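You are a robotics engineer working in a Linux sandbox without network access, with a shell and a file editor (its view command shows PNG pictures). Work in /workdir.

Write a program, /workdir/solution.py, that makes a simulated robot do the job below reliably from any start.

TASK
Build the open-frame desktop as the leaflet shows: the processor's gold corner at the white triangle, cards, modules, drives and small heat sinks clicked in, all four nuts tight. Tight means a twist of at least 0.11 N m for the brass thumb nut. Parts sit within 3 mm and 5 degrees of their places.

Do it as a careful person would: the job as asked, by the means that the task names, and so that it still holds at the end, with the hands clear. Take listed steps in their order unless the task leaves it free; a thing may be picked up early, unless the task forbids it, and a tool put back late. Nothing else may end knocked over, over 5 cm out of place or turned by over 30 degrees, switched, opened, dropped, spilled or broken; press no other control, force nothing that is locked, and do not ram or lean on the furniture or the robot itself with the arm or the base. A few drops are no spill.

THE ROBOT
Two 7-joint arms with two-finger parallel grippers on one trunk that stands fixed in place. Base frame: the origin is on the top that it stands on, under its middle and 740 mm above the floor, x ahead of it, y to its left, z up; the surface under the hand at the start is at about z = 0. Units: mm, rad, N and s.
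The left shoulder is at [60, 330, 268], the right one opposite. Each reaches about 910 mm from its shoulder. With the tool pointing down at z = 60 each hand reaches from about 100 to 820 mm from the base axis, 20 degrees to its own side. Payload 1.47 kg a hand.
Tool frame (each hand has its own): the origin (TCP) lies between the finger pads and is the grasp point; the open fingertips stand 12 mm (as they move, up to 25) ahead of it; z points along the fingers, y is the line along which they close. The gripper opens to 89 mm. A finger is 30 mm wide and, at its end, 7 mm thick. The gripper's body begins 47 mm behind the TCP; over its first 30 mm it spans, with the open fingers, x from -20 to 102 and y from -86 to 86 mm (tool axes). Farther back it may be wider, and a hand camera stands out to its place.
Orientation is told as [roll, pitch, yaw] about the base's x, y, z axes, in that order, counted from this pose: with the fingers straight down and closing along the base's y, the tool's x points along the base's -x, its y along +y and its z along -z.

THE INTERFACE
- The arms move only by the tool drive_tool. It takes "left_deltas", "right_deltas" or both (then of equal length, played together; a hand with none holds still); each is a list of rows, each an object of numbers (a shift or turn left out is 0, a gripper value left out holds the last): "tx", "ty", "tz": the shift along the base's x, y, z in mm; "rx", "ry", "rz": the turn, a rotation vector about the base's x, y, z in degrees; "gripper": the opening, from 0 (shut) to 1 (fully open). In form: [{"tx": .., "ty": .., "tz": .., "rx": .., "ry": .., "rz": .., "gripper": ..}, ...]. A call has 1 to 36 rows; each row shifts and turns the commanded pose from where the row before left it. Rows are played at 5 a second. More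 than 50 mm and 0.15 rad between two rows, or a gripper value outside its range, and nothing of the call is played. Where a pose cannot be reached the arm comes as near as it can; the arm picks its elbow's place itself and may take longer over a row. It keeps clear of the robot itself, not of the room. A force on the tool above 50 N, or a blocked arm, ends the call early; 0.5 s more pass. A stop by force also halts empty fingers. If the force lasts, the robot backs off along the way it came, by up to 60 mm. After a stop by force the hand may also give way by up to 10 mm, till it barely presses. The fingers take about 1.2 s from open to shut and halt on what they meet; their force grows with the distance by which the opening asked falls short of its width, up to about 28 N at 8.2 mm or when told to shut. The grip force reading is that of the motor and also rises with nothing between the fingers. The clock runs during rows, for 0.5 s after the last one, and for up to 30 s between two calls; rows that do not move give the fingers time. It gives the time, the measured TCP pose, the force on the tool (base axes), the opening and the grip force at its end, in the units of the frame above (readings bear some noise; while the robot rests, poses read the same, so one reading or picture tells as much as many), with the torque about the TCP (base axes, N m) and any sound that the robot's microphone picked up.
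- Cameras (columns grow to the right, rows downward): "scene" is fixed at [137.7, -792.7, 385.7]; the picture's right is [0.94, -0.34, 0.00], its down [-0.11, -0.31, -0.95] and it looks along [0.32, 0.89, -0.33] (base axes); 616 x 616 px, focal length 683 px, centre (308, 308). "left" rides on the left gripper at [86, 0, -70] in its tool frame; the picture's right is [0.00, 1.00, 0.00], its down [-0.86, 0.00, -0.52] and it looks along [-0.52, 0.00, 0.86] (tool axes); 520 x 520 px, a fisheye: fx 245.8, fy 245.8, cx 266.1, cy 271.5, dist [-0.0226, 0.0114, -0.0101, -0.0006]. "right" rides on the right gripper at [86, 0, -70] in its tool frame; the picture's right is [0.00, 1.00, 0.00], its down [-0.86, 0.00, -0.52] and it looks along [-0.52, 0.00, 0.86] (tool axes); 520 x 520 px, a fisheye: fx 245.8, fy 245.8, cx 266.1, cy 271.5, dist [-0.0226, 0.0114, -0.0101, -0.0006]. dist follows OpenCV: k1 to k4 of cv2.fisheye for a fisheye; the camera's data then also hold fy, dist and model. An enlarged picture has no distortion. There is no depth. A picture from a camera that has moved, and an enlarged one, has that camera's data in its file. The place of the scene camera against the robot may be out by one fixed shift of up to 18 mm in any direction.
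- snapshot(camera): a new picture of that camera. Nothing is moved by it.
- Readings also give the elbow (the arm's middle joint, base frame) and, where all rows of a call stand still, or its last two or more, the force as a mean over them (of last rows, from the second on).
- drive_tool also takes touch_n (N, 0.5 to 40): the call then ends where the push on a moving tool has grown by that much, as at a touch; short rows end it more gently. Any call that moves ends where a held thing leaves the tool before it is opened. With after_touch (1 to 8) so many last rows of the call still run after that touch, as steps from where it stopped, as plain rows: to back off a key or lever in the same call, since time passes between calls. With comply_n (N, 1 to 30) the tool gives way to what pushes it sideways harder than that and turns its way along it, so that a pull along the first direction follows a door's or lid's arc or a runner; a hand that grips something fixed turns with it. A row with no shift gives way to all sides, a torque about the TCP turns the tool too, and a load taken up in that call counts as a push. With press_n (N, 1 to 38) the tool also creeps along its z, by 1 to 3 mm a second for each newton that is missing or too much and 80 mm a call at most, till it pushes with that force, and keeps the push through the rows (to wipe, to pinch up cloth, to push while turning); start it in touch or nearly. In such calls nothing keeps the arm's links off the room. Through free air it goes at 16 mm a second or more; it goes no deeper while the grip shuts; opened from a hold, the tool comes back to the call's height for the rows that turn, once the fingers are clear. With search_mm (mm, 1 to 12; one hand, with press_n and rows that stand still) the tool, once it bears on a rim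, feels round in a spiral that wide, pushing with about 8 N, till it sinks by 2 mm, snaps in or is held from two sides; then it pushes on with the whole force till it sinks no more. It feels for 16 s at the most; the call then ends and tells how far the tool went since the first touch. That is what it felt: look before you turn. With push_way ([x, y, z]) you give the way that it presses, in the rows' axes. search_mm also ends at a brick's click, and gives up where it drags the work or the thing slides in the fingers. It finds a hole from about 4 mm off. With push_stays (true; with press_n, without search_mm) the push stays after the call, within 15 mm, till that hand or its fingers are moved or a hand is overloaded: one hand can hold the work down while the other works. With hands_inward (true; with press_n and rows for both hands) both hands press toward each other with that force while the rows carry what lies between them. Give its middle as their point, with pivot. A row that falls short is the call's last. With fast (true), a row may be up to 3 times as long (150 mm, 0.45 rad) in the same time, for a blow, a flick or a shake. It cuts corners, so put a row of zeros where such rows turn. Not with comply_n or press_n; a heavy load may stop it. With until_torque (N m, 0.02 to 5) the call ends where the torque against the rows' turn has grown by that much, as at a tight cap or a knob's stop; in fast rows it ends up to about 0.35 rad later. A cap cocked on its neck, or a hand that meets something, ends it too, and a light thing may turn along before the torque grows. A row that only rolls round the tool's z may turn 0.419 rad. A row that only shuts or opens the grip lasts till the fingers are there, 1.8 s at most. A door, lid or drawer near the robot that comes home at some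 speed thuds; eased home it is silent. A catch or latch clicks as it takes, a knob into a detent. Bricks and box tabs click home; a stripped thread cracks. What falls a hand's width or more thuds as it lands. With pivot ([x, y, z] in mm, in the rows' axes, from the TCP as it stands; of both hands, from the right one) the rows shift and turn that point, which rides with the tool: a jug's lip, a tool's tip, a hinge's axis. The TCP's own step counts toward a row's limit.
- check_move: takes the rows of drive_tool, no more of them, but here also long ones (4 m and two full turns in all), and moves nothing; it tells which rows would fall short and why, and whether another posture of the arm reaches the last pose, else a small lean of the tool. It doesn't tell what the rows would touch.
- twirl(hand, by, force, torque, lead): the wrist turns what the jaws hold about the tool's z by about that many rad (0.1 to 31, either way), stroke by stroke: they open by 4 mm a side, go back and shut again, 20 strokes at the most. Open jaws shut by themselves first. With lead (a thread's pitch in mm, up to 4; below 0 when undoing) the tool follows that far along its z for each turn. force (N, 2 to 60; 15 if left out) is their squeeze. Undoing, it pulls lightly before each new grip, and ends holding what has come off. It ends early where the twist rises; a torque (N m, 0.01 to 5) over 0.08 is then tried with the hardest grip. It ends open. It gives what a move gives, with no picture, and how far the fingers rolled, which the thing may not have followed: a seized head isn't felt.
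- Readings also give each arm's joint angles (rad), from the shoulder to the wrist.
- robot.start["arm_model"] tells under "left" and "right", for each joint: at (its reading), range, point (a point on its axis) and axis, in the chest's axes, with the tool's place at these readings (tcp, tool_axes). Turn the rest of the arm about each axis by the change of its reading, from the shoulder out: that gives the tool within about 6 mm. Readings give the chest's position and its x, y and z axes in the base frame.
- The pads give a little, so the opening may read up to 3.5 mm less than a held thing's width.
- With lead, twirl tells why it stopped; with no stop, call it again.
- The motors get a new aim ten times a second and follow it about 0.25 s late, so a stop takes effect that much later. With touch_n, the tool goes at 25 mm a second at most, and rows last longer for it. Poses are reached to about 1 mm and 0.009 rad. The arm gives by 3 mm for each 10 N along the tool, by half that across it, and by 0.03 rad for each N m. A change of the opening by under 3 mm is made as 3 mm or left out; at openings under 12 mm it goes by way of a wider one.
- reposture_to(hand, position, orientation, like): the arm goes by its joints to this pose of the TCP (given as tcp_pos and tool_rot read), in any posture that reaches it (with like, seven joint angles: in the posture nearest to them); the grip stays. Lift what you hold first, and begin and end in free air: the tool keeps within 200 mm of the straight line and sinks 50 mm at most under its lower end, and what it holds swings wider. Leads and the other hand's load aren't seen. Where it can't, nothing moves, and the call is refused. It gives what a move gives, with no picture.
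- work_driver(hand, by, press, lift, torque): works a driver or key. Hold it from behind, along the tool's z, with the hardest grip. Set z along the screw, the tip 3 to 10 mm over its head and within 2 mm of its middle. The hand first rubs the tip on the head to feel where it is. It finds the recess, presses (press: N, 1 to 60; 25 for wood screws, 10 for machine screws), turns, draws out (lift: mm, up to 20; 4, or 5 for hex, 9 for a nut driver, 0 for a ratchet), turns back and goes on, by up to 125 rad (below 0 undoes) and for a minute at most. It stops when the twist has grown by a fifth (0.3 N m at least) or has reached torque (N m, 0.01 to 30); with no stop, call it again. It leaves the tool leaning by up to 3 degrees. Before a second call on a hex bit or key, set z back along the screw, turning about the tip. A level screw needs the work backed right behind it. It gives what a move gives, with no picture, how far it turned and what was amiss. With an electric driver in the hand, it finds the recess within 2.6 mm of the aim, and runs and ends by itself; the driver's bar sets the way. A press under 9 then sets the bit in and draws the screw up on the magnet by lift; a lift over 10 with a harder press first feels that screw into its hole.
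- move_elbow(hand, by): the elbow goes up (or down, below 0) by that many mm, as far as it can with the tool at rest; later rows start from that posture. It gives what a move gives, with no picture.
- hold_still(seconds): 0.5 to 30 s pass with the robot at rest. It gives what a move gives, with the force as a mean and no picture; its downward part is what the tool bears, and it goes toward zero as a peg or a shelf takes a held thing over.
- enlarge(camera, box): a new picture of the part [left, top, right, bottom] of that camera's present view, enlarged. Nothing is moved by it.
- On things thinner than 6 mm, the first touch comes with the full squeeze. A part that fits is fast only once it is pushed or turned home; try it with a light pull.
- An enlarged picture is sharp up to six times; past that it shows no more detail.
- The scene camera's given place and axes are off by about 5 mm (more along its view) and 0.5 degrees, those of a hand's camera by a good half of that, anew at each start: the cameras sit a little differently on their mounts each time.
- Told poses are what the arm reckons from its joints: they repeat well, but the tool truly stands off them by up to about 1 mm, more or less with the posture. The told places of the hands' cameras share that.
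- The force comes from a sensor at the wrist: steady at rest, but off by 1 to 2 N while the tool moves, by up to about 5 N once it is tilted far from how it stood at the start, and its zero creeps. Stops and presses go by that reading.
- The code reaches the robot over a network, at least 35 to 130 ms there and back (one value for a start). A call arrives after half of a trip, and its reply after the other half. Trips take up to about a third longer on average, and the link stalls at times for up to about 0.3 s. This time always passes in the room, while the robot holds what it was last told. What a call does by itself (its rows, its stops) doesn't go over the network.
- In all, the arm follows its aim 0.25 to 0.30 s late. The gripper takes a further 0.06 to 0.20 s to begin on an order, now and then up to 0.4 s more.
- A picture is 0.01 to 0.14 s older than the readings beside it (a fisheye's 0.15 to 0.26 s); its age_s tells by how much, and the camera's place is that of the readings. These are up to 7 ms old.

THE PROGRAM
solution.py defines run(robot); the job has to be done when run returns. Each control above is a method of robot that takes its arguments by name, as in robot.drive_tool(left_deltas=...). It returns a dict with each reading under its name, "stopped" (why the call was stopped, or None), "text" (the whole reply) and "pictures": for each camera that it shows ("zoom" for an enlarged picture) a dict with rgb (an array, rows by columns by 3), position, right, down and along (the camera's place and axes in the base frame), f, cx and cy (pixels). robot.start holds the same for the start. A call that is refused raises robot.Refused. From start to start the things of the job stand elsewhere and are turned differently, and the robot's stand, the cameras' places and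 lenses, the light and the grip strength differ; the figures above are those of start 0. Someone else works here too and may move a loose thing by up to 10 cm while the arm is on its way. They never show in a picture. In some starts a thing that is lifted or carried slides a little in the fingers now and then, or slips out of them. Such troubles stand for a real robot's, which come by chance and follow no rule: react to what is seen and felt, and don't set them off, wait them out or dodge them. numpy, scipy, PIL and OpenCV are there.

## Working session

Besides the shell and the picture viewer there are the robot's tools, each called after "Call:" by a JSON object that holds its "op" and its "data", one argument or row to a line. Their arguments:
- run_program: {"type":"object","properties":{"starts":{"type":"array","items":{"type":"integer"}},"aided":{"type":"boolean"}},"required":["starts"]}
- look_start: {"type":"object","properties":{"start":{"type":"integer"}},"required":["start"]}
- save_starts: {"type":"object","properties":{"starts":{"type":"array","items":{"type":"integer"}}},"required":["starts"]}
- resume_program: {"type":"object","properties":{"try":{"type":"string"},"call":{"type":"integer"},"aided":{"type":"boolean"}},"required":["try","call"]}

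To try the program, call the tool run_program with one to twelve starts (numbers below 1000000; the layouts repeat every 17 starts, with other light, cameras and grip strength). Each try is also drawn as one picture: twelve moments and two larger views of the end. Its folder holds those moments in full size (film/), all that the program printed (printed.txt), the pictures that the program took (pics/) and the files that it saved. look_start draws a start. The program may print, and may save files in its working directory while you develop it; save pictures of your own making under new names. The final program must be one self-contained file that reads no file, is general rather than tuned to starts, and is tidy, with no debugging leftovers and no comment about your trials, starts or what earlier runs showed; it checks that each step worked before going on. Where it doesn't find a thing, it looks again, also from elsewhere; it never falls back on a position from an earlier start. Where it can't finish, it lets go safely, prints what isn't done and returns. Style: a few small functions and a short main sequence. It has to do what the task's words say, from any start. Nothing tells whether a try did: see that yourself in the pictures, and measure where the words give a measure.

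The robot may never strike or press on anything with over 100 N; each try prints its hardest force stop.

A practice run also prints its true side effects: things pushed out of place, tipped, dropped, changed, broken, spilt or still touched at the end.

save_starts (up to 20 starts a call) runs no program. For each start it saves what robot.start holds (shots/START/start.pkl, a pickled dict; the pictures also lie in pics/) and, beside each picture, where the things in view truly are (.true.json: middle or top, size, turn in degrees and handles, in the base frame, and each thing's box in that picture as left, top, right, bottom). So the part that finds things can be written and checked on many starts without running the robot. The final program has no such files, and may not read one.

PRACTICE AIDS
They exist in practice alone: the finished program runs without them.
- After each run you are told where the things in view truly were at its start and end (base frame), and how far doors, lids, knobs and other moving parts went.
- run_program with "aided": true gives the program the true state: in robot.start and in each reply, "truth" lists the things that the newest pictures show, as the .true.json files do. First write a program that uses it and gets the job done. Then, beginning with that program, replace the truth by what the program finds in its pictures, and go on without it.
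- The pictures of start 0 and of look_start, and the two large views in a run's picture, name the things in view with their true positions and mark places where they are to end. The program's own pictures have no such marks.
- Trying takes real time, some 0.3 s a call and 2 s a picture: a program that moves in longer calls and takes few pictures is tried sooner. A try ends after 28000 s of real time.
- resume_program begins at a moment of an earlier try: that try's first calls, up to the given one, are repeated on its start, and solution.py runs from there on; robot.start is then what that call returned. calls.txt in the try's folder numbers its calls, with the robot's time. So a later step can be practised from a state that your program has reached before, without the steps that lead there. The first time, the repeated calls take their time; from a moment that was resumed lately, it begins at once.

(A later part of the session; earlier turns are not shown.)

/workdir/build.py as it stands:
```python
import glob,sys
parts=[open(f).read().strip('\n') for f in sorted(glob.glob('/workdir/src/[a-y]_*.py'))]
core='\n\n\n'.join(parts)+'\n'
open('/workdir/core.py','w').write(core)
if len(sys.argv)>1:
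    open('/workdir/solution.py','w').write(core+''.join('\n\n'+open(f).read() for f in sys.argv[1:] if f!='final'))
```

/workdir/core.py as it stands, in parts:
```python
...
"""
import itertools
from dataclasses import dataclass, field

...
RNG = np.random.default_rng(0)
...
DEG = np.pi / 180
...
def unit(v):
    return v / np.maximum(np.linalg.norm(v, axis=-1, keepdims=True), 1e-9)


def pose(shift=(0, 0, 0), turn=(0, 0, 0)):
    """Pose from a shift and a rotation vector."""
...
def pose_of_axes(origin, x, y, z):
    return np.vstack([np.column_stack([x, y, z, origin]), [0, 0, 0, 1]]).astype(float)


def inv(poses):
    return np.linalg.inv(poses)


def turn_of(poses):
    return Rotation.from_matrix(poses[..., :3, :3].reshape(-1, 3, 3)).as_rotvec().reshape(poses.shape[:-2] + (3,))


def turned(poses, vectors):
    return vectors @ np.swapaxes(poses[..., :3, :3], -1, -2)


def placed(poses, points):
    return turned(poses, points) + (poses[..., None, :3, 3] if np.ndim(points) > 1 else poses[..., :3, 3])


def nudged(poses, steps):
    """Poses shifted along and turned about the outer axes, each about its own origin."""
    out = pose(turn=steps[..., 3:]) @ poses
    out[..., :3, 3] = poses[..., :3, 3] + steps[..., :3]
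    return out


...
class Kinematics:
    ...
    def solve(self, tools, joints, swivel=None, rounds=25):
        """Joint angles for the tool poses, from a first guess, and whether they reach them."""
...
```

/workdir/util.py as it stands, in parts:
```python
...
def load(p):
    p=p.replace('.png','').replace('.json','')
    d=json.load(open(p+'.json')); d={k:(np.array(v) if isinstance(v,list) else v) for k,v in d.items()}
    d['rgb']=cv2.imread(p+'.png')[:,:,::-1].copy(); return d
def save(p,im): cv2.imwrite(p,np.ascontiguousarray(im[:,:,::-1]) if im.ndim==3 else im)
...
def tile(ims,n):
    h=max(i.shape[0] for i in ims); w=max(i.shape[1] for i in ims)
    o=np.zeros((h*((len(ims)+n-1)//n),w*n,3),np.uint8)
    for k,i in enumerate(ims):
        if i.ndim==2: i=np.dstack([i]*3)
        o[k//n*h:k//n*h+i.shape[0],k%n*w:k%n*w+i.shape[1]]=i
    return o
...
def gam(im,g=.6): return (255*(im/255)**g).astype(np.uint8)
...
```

View /workdir/v/a.png

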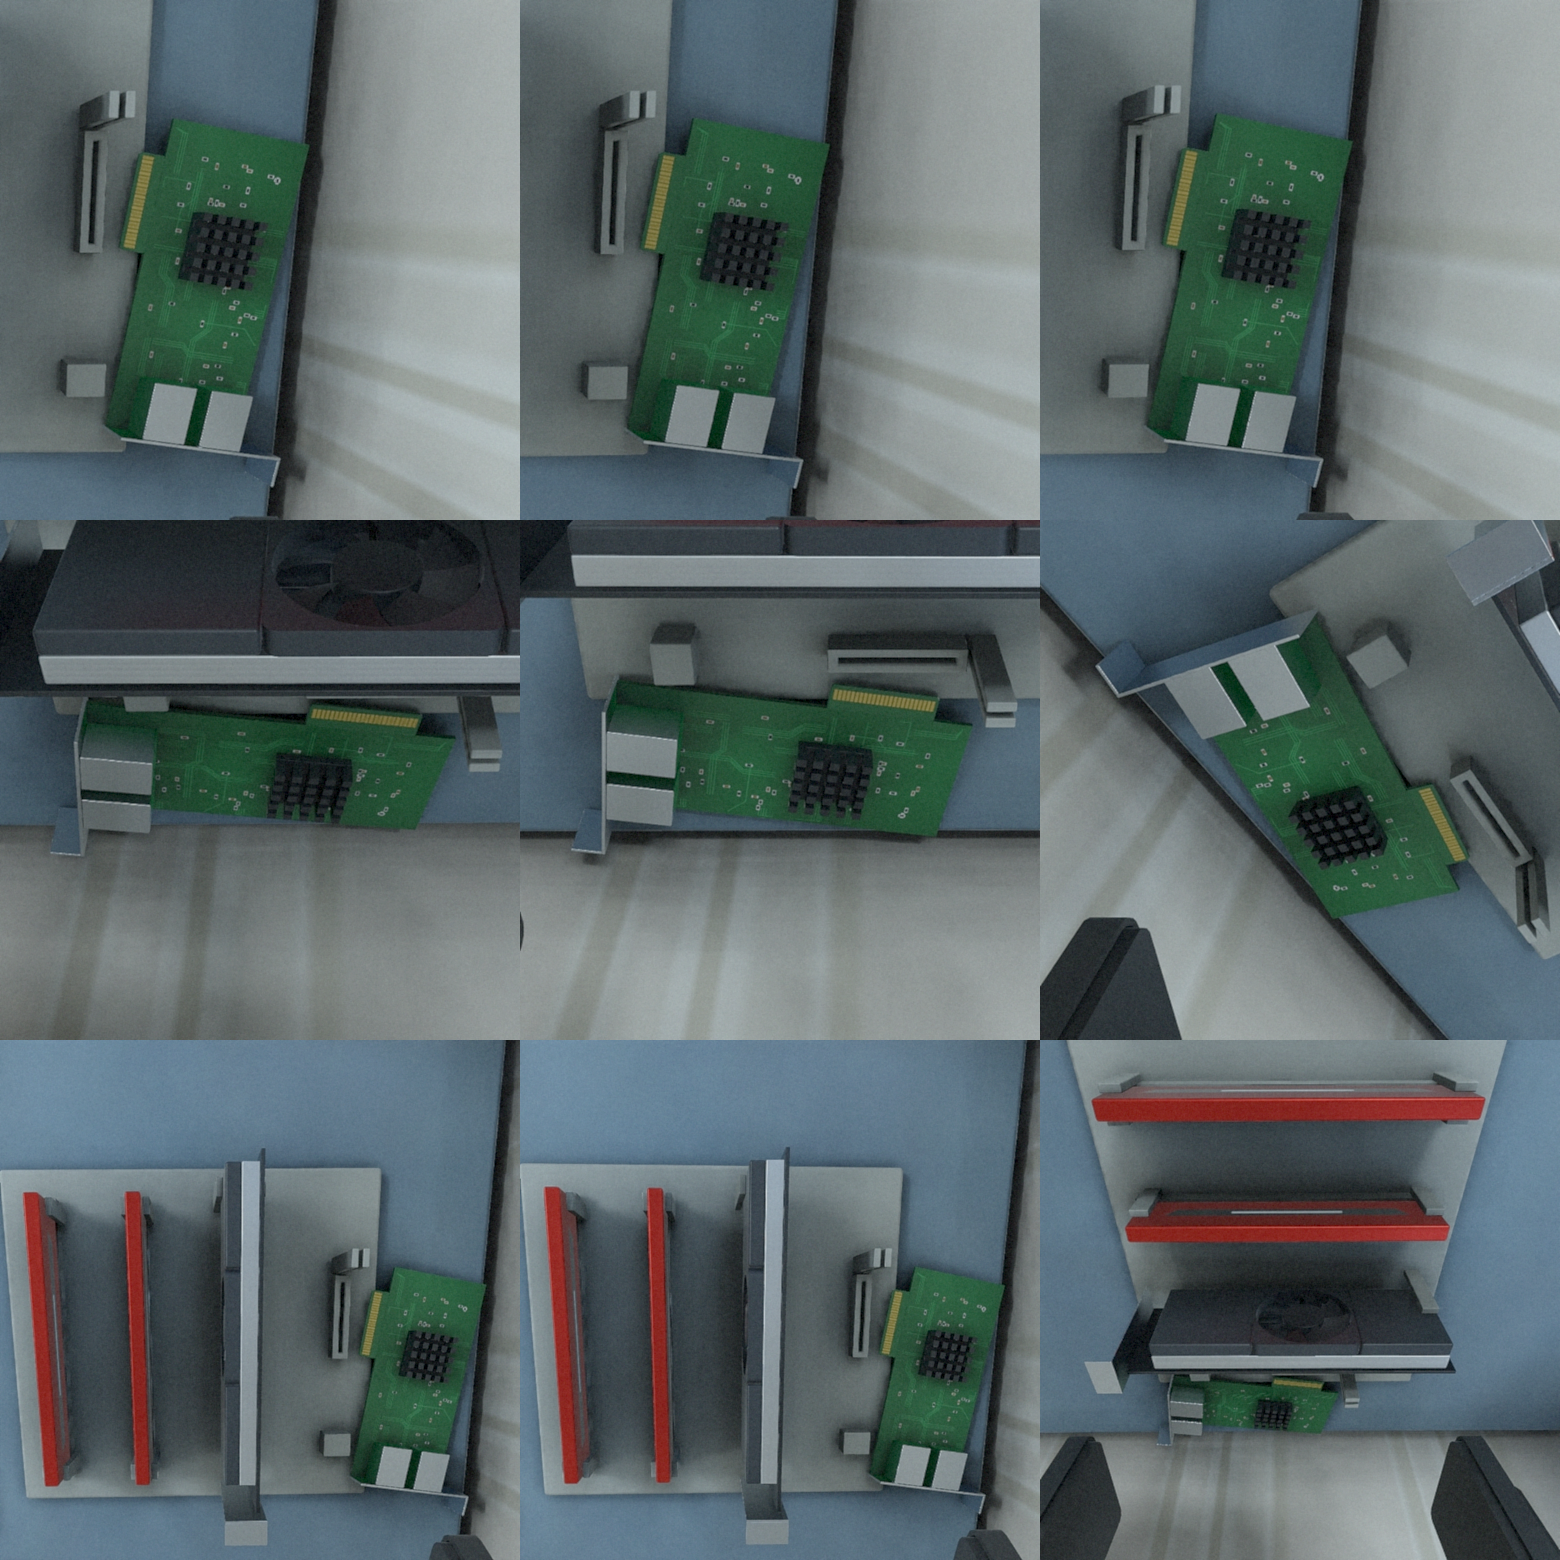

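View /workdir/v/b.png

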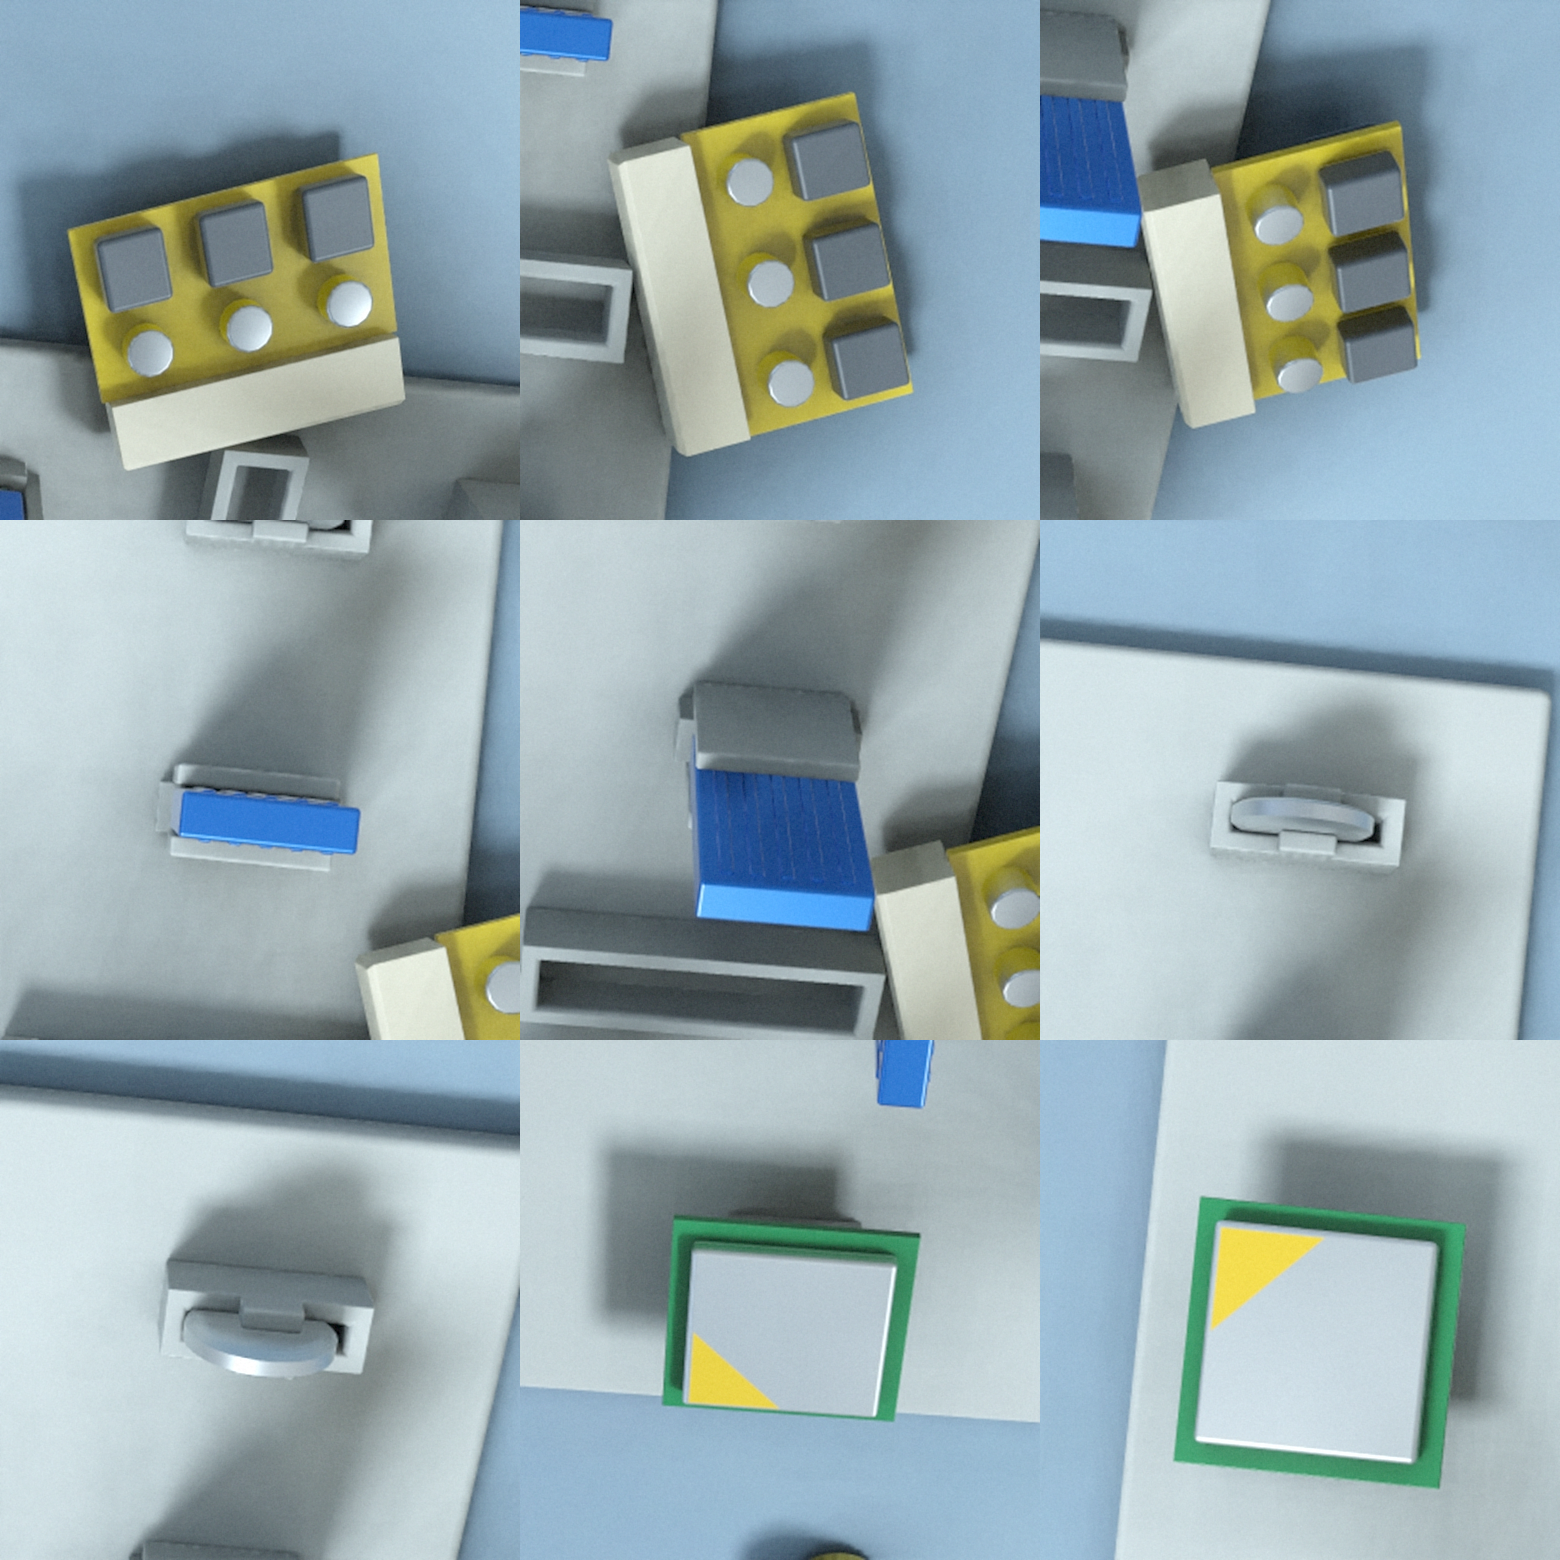

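```bash
cd /workdir; cat > src/b_shapes.py <<'E'
# ---------------------------------------------------------------- shapes

# Colours as they show beside the table's blue: red, green, blue, then how far hue and brightness may differ.
COLOURS = {"table": (105, 135, 165, 0.07, 0.35), "grey": (150, 160, 165, 0.08, 0.35), "black": (32, 36, 44, 0.11, 0.45),
           "white": (215, 220, 220, 0.09, 0.3), "green": (32, 105, 58, 0.17, 0.45), "gold": (165, 135, 35, 0.2, 0.5),
           "red": (160, 30, 26, 0.25, 0.5), "blue": (25, 80, 185, 0.2, 0.5), "orange": (235, 140, 50, 0.16, 0.4),
           "teal": (45, 175, 180, 0.18, 0.4), "purple": (140, 75, 195, 0.16, 0.4), "metal": (110, 120, 125, 0.6, 1.0)}
PALETTE = np.array(list(COLOURS.values()))


def prism(colour, outline, low, high, axis=2):
    """A convex outline drawn out along an axis: its colour and its two rings of corners."""
    return colour, np.array([np.roll(np.c_[outline, np.full(len(outline), h)], axis + 1, 1) for h in (low, high)], float)


def box(colour, x0, x1, y0, y1, z0, z1):
    return prism(colour, [(x0, y0), (x1, y0), (x1, y1), (x0, y1)], z0, z1)


def block(colour, x, y, x_size, y_size, z0, z1):
    return box(colour, x - x_size / 2, x + x_size / 2, y - y_size / 2, y + y_size / 2, z0, z1)


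def rod(colour, u, v, radius, low, high, axis=2):
    angles = np.arange(16) * np.pi / 8
    return prism(colour, 1.01 * radius * np.c_[np.cos(angles), np.sin(angles)] + (u, v), low, high, axis)


class Shape:
    """Convex solids, with points spread over their edges and faces."""

    def __init__(self, solids):
        self.solids = solids
        self.corners = np.vstack([rings.reshape(-1, 3) for _, rings in solids])
        self.low, self.high = self.corners.min(0), self.corners.max(0)
        self.middle, self.radius = (self.low + self.high) / 2, np.linalg.norm(self.high - self.low) / 2
        self.faces, self.first_faces, colours = [], [], []
        for colour, (low, high) in solids:
            self.first_faces.append(len(self.faces))
            self.faces += [low, high] + list(np.stack([low, np.roll(low, 1, 0), np.roll(high, 1, 0), high], 1))
            colours += [list(COLOURS).index(colour)] * (len(low) + 2)
        self.colours = np.array(colours)
        self.owners = np.searchsorted(self.first_faces, np.arange(len(colours)), "right") - 1
        normals = unit(np.array([np.cross(face[1] - face[0], face[2] - face[0]) for face in self.faces]))
        middles = np.array([face.mean(0) for face in self.faces])
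        outward = middles - np.array([rings.mean((0, 1)) for _, rings in solids])[self.owners]
        self.normals = normals * np.sign((normals * outward).sum(1))[:, None]
        self.offsets = (self.normals * middles).sum(1)

    def depth_inside(self, points):
        return -np.maximum.reduceat(points @ self.normals.T - self.offsets, self.first_faces, 1).min(1)

    @cached_property
    def edges(self):
        """Points on the edges, and the edges' directions."""
        ends = np.concatenate([np.stack(pair, 1) for _, (low, high) in self.solids for pair in
                               ((low, np.roll(low, 1, 0)), (high, np.roll(high, 1, 0)), (low, high))])
        lengths = np.linalg.norm(ends[:, 1] - ends[:, 0], axis=1)
        marks = np.arange(0.3, lengths.sum(), max(np.sqrt(self.radius) / 4.5, lengths.sum() / 5000))
        which = np.searchsorted(np.cumsum(lengths), marks)
        along = unit(ends[which, 1] - ends[which, 0])
        points = ends[which, 1] - along * (np.cumsum(lengths)[which] - marks)[:, None]
        free = self.depth_inside(points) < 0.02
        return points[free], along[free]

    @cached_property
    def skin(self):
        """Points spread evenly over the open surface, and the faces that they lie on."""
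        fans = [(k, face[0], face[i], face[i + 1]) for k, face in enumerate(self.faces) for i in range(1, len(face) - 1)]
        faces, a, b, c = (np.array(column) for column in zip(*fans))
        areas = np.linalg.norm(np.cross(b - a, c - a), axis=1)
        which = RNG.choice(len(fans), 2500, p=areas / areas.sum())
        points = (RNG.dirichlet((1, 1, 1), len(which))[..., None] * np.stack([a, b, c], 1)[which]).sum(1)
        free = np.all([self.depth_inside(points + lift * self.normals[faces[which]]) < 0 for lift in (0.3, 2.5)], 0)
        return points[free], faces[which][free]

    def cast(self, origin, rays):
        """How far rays from the origin go till they meet the shape, and the faces that they meet."""
        depths, faces = np.full(len(rays), np.inf), np.zeros(len(rays), int)
        slabs = (np.array([self.low, self.high])[:, None] - origin) / (rays + 1e-12)
        near = np.flatnonzero(slabs.min(0).max(1) <= slabs.max(0).min(1) + 0.01)
        if len(near):
            rates = self.normals.astype(np.float32) @ rays[near].T.astype(np.float32) + np.float32(1e-12)
            steps = (self.offsets - self.normals @ origin).astype(np.float32)[:, None] / rates
            entries = np.where(rates < 0, steps, np.float32(-1))
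            entry = np.maximum.reduceat(entries, self.first_faces)
            leave = np.minimum.reduceat(np.where(rates > 0, steps, np.float32(1e9)), self.first_faces)
            entry[(entry > leave) | (entry < 0)] = np.inf
            depths[near] = entry.min(0)
            faces[near] = ((entries == entry.min(0)) & (self.owners[:, None] == entry.argmin(0))).argmax(0)
        return depths, faces
E
sed -i 's/^from dataclasses import dataclass, field/from dataclasses import dataclass, field\nfrom functools import cached_property, lru_cache/' src/a_geometry.py
cat > src/c_vision.py <<'E'
# ---------------------------------------------------------------- pictures

CAMERA_IN_TOOL = pose((86, 0, -70), -31.1 * DEG * Y) @ pose(turn=np.pi / 2 * Z)
STEPS = np.arange(-14, 15)  # where a picture is read across an expected edge


def pixels_of(lens, points):
    """Where points, given in a camera's axes, show in its picture."""
    if "dist" in lens:
        off_axis = np.linalg.norm(points[..., :2], axis=-1, keepdims=True)
        angle = np.arctan2(off_axis, points[..., 2:])
        flat = unit(points[..., :2]) * angle * np.polyval(np.r_[lens["dist"][::-1], 1], angle ** 2)
    else:
        flat = points[..., :2] / np.maximum(points[..., 2:], 1e-3)
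    return flat * lens["f"] + [lens["cx"] - 0.5, lens["cy"] - 0.5]


def tones(rgb):
    """Two measures of hue and one of brightness."""
    red, green, blue = np.moveaxis(np.log(np.maximum(rgb, 0) + 18), -1, 0)
    return np.stack([red - green, blue - green, (red + green + blue) / 3], -1)


def likeness(rgb, colours):
    """How like the palette's colours the given ones are, from 0 to 1."""
    offset = (tones(rgb) - tones(PALETTE[:, :3])[colours]) / PALETTE[:, [3, 3, 4]][colours]
    return np.exp(-(offset ** 2).sum(-1) / 2)


class View:
    """A picture with the pose of its camera and the things that ride with it."""

    def __init__(self, picture, mount=None, gains=np.ones(3), riders=()):
        self.rgb, self.mount, self.riders = picture["rgb"], np.eye(4) if mount is None else mount, list(riders)
        self.lens = {key: picture[key] for key in ("f", "cx", "cy", "dist") if key in picture}
        told = pose_of_axes(*(picture[key] for key in ("position", "right", "down", "along")))
        self.told = pose(told[:3, 3], turn_of(told))
        self.gains = self.balanced(gains)

    def balanced(self, gains):
        """The gains of red, green and blue that bring the table, where it shows, to its colour."""
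        small = cv2.resize(self.rgb, (52, 52), interpolation=cv2.INTER_AREA).reshape(-1, 3).astype(float)
        small = small[(small.min(1) > 25) & (small.max(1) < 250)]
        for slack in (0.14, 0.07):
            offset = (tones(small * gains) - tones(PALETTE[0, :3]))[:, :2]
            table = small[np.linalg.norm(offset, axis=1) < slack]
            if len(table) > 150:
                gains = PALETTE[0, :3] / np.median(table[table[:, 1] >= np.median(table[:, 1])], 0)
        return gains

    @property
    def camera(self):
        return self.told @ self.mount

    def pixels(self, points):
        return pixels_of(self.lens, placed(inv(self.camera), points))

    def shows(self, points, border=3):
        pixels = self.pixels(points)
        return ((pixels > border) & (pixels < len(self.rgb) - 1 - border)).all(-1)

    def rays(self, pixels):
        flat = (pixels - [self.lens["cx"] - 0.5, self.lens["cy"] - 0.5]) / self.lens["f"]
        return turned(self.camera, unit(np.c_[flat, np.ones(len(flat))]))

    def colours(self, pixels, blur=0.7):
        """The balanced colours at a table of pixels."""
        image = cv2.GaussianBlur(self.rgb.astype(np.float32), (0, 0), blur)
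        pixels = pixels.astype(np.float32)
        return cv2.remap(image, pixels[..., 0], pixels[..., 1], cv2.INTER_LINEAR, borderMode=cv2.BORDER_REPLICATE) * self.gains

    def hits(self, rays, things):
        """The depth, colour and normal of what the rays meet first among (shape, pose) pairs."""
        depths, colours, normals = np.full(len(rays), 1e4), np.full(len(rays), -1), np.zeros((len(rays), 3))
        for shape, place in list(things) + self.riders:
            depth, faces = shape.cast(placed(inv(place), self.camera[:3, 3]), rays @ place[:3, :3])
            nearer = depth < depths
            depths[nearer], colours[nearer] = depth[nearer], shape.colours[faces[nearer]]
            normals[nearer] = turned(place, shape.normals[faces[nearer]])
        return depths, colours, normals

    def sees(self, points, things):
        seen = self.shows(points)
        sight = points[seen] - self.camera[:3, 3]
        seen[seen] = self.hits(unit(sight), things)[0] > np.linalg.norm(sight, axis=1) - 0.3
        return seen


@dataclass
class Trace:
    """Points on the edges that a view should show, and the edges that its picture has across each of them."""
    points: np.ndarray
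    across: np.ndarray  # in pixels per step
    weights: np.ndarray
    places: np.ndarray  # in steps
    strengths: np.ndarray


def trace(view, shape, place, others, grain, limit):
    """Reads the picture across the shape's edges, in steps of about grain mm."""
    things = [(shape, place)] + others
    points, along = placed(place, shape.edges[0]), turned(place, shape.edges[1])
    chosen = RNG.permutation(np.flatnonzero(view.shows(points)))[:3 * limit]
    chosen = chosen[view.sees(points[chosen], things)]
    points, along = points[chosen], along[chosen]
    pixels = view.pixels(points)
    tangents = view.pixels(points + 0.01 * along) - pixels
    scale = view.lens["f"] / np.linalg.norm(placed(place, shape.middle) - view.camera[:3, 3])
    weights = np.minimum(1, np.linalg.norm(tangents, axis=1) * 100 / scale)
    tangents = unit(tangents)
    across = tangents[:, ::-1] * [1, -1]
    (depth_a, colour_a, normal_a), (depth_b, colour_b, normal_b) = (
        view.hits(view.rays(pixels + side * across), things) for side in (-0.8, 0.8))
    crease, jump = (normal_a * normal_b).sum(1) < 0.8, np.abs(depth_a - depth_b) > 4
    weights *= np.where(colour_a != colour_b, 1, 0.4 * (crease | jump))
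    kept = np.flatnonzero(weights > 0.1)[:limit]
    if len(kept) == 0:
        return None
    step = max(0.6, grain * scale)
    line = pixels[kept, None] + step * STEPS[:, None] * across[kept, None]
    rgb = view.colours(np.vstack([line + 1.5 * step * k * tangents[kept, None] for k in (-1, 0, 1)]), 0.8 * step)
    rgb = rgb.reshape(3, len(kept), -1, 3).mean(0)
    slope = np.linalg.norm(np.gradient(rgb, axis=1), axis=2)
    before, here, after = slope[:, 1:-3], slope[:, 2:-2], slope[:, 3:-1]
    places = STEPS[2:-2] + np.clip((after - before) / (2 * np.maximum(2 * here - before - after, 1e-6)), -0.5, 0.5)
    contrast = np.linalg.norm(rgb[:, 4:] - rgb[:, :-4], axis=2) / (25 + (rgb[:, 4:] + rgb[:, :-4]).mean(2) / 2)
    strengths = (here >= before) * (here > after) * contrast ** 2 / (contrast ** 2 + 0.2 ** 2)
    for colour, side in ((colour_a[kept, None], rgb[:, :-4]), (colour_b[kept, None], rgb[:, 4:])):
        strengths *= np.where(colour < 0, 1, 0.45 + 0.55 * likeness(side, colour) ** 0.25)
    return Trace(points[kept], across[kept] / step, weights[kept], places, strengths)


def align(rates, traces, offset, tries):
    """The change, in standard deviations, that lays the traces' points on edges; and the share that then lies on one."""
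    weights, places, strengths = (np.concatenate([getattr(t, key) for t in traces]) for key in ("weights", "places", "strengths"))
    change = np.zeros(rates.shape[1])
    nearness = strengths @ np.exp(-np.subtract.outer(STEPS[2:-2], STEPS) ** 2 / 3) / (1 + strengths.sum(1, keepdims=True) / 8)
    reach = np.minimum(1, 5 / np.sqrt((rates ** 2).mean(0) + 1e-9))
    for width in (1, 0.5, 0.3, 0.15) if tries else ():
        changes = change + width * reach * RNG.normal(size=(tries, len(change))) * (np.arange(tries) > 0)[:, None]
        steps = np.clip(np.rint(changes @ rates.T), STEPS[0], STEPS[-1]).astype(int) - STEPS[0]
        scores = nearness[np.arange(len(weights)), steps] @ weights / weights.sum()
        change = changes[np.argmax(scores - 0.002 * ((changes + offset) ** 2).sum(1))]
    for width in (2, 1.6, 1.3, 1.1, 1, 1, 1, 1):
        pull = strengths * np.exp(-((places - (rates @ change)[:, None]) / width) ** 2 / 2)
        trust = weights * pull.sum(1) / (pull.sum(1) + 0.25) * min(1, 100 / weights.sum())
        aims = (pull * places).sum(1) / (pull.sum(1) + 1e-9)
        change = np.linalg.solve(rates.T * trust @ rates + np.eye(len(change)), rates.T @ (trust * aims) - offset)
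    return change, weights @ np.minimum(1, 1.6 * pull.sum(1)) / weights.sum()


def colour_match(shape, place, views, others):
    """The share of the shape's visible surface that has its colour in the views."""
    points, faces = (values[:500] for values in shape.skin)
    points, match, total = placed(place, points), 0, 1e-9
    for view in views:
        seen = view.sees(points, [(shape, place)] + others)
        if seen.any():
            facing = np.abs((turned(place, shape.normals[faces[seen]]) * unit(points[seen] - view.camera[:3, 3])).sum(1))
            match += facing @ likeness(view.colours(view.pixels(points[seen])[None])[0], shape.colours[faces[seen]]) ** 0.25
            total += facing.sum()
    return match / total


def fit(shape, guess, views, spread, others=(), axes=np.eye(4), mount_spread=np.zeros(6), finest=0.0):
    """Lays the shape's edges on those in the views. Gives its pose and how well it fits, from 0 to 1.

    spread tells how far the guess may be out, along and about the given axes. Each view may be a little out too;
    with a mount_spread the mount that the views share is corrected in place.
    """
    others, basis = list(others), np.kron(np.eye(2), axes[:3, :3]) * spread
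    centred, mount = guess @ pose(shape.middle), views[0].mount.copy()
    slack = 0.0015 if len(views) > 1 else 0
    views = [copy.copy(view) for view in views]
    told = [view.told for view in views]

    def arranged(state):
        if np.any(mount_spread):
            views[0].mount[:] = mount @ nudged(np.eye(4), state[6:12] * mount_spread)
        for view, was, slip in zip(views, told, state[12:].reshape(-1, 2)):
            view.told = was @ pose(turn=np.r_[slip * slack, 0])
        return nudged(centred, basis @ state[:6]) @ pose(-shape.middle)

    state, support = np.zeros(12 + 2 * len(views)), 0
    grain = (np.max(spread[:3]) + np.max(spread[3:]) * shape.radius / 2 + np.max(mount_spread)) / 6
    pixel = min(np.linalg.norm(centred[:3, 3] - view.camera[:3, 3]) / view.lens["f"] for view in views)
    finest = max(finest, 0.6 * pixel, 0.12)
    grains = np.geomspace(max(grain, finest), finest, 2 + int(np.log2(max(grain / finest, 1))))
    for grain in grains:
        place, traces, rates = arranged(state), [], []
        for k, view in enumerate(views):
            found = trace(view, shape, place, others, grain, 250 if grain > finest else 700)
            if found is not None:
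                local = placed(inv(view.camera), found.points)
                slopes = np.stack([pixels_of(view.lens, local + 0.01 * axis) - pixels_of(view.lens, local) for axis in np.eye(3)], 1)
                slopes = 100 * (slopes * found.across[:, None]).sum(2)
                outer, of_camera = turned(view.camera, slopes), -np.c_[slopes, np.cross(local, slopes)]
                rate = np.zeros((len(local), len(state)))
                rate[:, :6] = np.c_[outer, np.cross(found.points - placed(place, shape.middle), outer)] @ basis
                rate[:, 6:12], rate[:, 12 + 2 * k:14 + 2 * k] = of_camera * mount_spread, of_camera[:, 3:5] * slack
                traces.append(found)
                rates.append(rate)
        if sum(found.weights.sum() for found in traces) < 8:
            return guess, 0.0
        change, support = align(np.vstack(rates), traces, state, 300 if grain > finest else 0)
        state += change
    place = arranged(state)
    return place, support * colour_match(shape, place, views, others)
E
sed -i 's/^import itertools/import copy\nimport itertools/' src/a_geometry.py; python3 build.py; python3 -c "import core"
cat > t.py <<'E'
import pickle,numpy as np,cv2
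from util import *
import core as C
c,z,m=pickle.load(open('ba0.5.pkl','rb'))
print(type(c),len(c),z,m, c[0].keys() if isinstance(c,list) else None)
for s in (0,5):
  D=pickle.load(open(f'data/s{s}.pkl','rb'))
  for k,t in D['truth'].items(): print(s,t['name'],t['centre'],t['size'],t['yaw'],t['tilt'],t.get('foot_top_z'))
E
python3 t.py
```

```text
<class 'list'> 23 21.444516425173603 [ 9.91352135e-01  9.84745188e-01  4.60317691e+00 -1.92066333e-03
  3.41144090e-03  1.36913879e-03] dict_keys(['position', 'right', 'down', 'along', 'f', 'cx', 'cy', 'age_s', 'rgb'])
0 computer frame [381.0, 117.0, 40.0] [350.0, 260.0, 80.0] -89.0 0 [0.0, 80.0]
0 processor [445.0, -188.0, 20.0] [38.0, 38.0, 5.0] -96.0 0 [18.0, 23.0]
0 processor cooler [129.0, 39.0, 13.0] [60.0, 60.0, 26.0] -136.0 0 [0.0, 26.0]
0 cooler fan [125.0, -197.0, 8.0] [60.0, 60.0, 15.0] -49.0 0 [0.0, 15.0]
0 network card [368.0, 556.0, 11.0] [18.0, 113.0, 72.0] 95.0 97 [-3.0, 26.0]
0 graphics card [343.0, 457.0, 44.0] [18.0, 149.0, 72.0] -90.0 1 [8.0, 80.0]
0 memory stick [345.0, 409.0, 26.0] [7.0, 133.0, 36.0] -90.0 0 [8.0, 44.0]
0 memory stick [345.0, 365.0, 26.0] [7.0, 133.0, 36.0] -90.0 0 [8.0, 44.0]
0 teal disk drive [516.0, -328.0, 61.0] [70.0, 12.0, 106.0] -96.0 0 [8.0, 114.0]
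0 orange disk drive [472.0, -323.0, 61.0] [70.0, 12.0, 106.0] -96.0 0 [8.0, 114.0]
0 purple disk drive [427.0, -319.0, 61.0] [70.0, 12.0, 106.0] -96.0 0 [8.0, 114.0]
0 power module [561.0, -247.0, 11.0] [13.0, 52.0, 42.0] -26.0 96 [0.0, 22.0]
0 flash module [519.0, -205.0, 30.0] [7.0, 23.0, 44.0] -96.0 0 [8.0, 52.0]
0 coin cell [522.0, -161.0, 18.0] [3.0, 20.0, 20.0] -96.0 6 [7.0, 29.0]
0 chipset heat sink [302.0, -256.0, 7.0] [34.0, 34.0, 14.0] -180.0 0 [0.0, 14.0]
0 regulator heat sink [346.0, -322.0, 8.0] [56.0, 16.0, 22.0] -111.0 90 [0.0, 16.0]
0 purple disk drive [428.0, -320.0, 62.0] [70.0, 12.0, 106.0] -96.0 2 [8.0, 116.0]
5 computer frame [296.0, 230.0, 40.0] [350.0, 260.0, 80.0] -87.0 0 [0.0, 80.0]
5 processor [447.0, -81.0, 20.0] [38.0, 38.0, 5.0] -87.0 0 [18.0, 23.0]
5 processor cooler [336.0, -149.0, 13.0] [60.0, 60.0, 26.0] -86.0 0 [0.0, 26.0]
5 cooler fan [133.0, -199.0, 8.0] [60.0, 60.0, 15.0] 121.0 0 [0.0, 15.0]
5 network card [470.0, 630.0, 44.0] [18.0, 113.0, 72.0] -90.0 1 [8.0, 80.0]
5 graphics card [454.0, 583.0, 44.0] [18.0, 149.0, 72.0] -90.0 1 [8.0, 80.0]
5 memory stick [455.0, 535.0, 26.0] [7.0, 133.0, 36.0] -90.0 0 [8.0, 44.0]
5 memory stick [455.0, 491.0, 26.0] [7.0, 133.0, 36.0] -90.0 0 [8.0, 44.0]
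5 teal disk drive [540.0, -208.0, 61.0] [70.0, 12.0, 106.0] -87.0 0 [8.0, 114.0]
5 orange disk drive [495.0, -210.0, 61.0] [70.0, 12.0, 106.0] -87.0 0 [8.0, 114.0]
5 purple disk drive [450.0, -213.0, 61.0] [70.0, 12.0, 106.0] -87.0 0 [8.0, 114.0]
5 power module [576.0, -150.0, 10.0] [13.0, 52.0, 42.0] 43.0 91 [0.0, 21.0]
5 flash module [522.0, -86.0, 30.0] [7.0, 23.0, 44.0] -87.0 0 [8.0, 52.0]
5 coin cell [519.0, -42.0, 18.0] [3.0, 20.0, 20.0] -87.0 6 [7.0, 29.0]
5 chipset heat sink [249.0, -253.0, 7.0] [34.0, 34.0, 14.0] 57.0 0 [0.0, 14.0]
5 regulator heat sink [369.0, -252.0, 8.0] [56.0, 16.0, 22.0] -147.0 90 [0.0, 16.0]
```

```bash
cd /workdir; cat > t.py <<'E'
import pickle,numpy as np,cv2
from util import *
c,z,m=pickle.load(open('ba0.5.pkl','rb'))
ims=[]
for i,p in enumerate(c):
    im=cv2.resize(gam(p['rgb'],.6),(260,260),interpolation=cv2.INTER_AREA); cv2.putText(im,str(i),(3,15),0,.5,(255,255,0)); ims.append(im)
save('v/a.png',tile(ims,6))
E
python3 t.py
```

```text
(no output)
```

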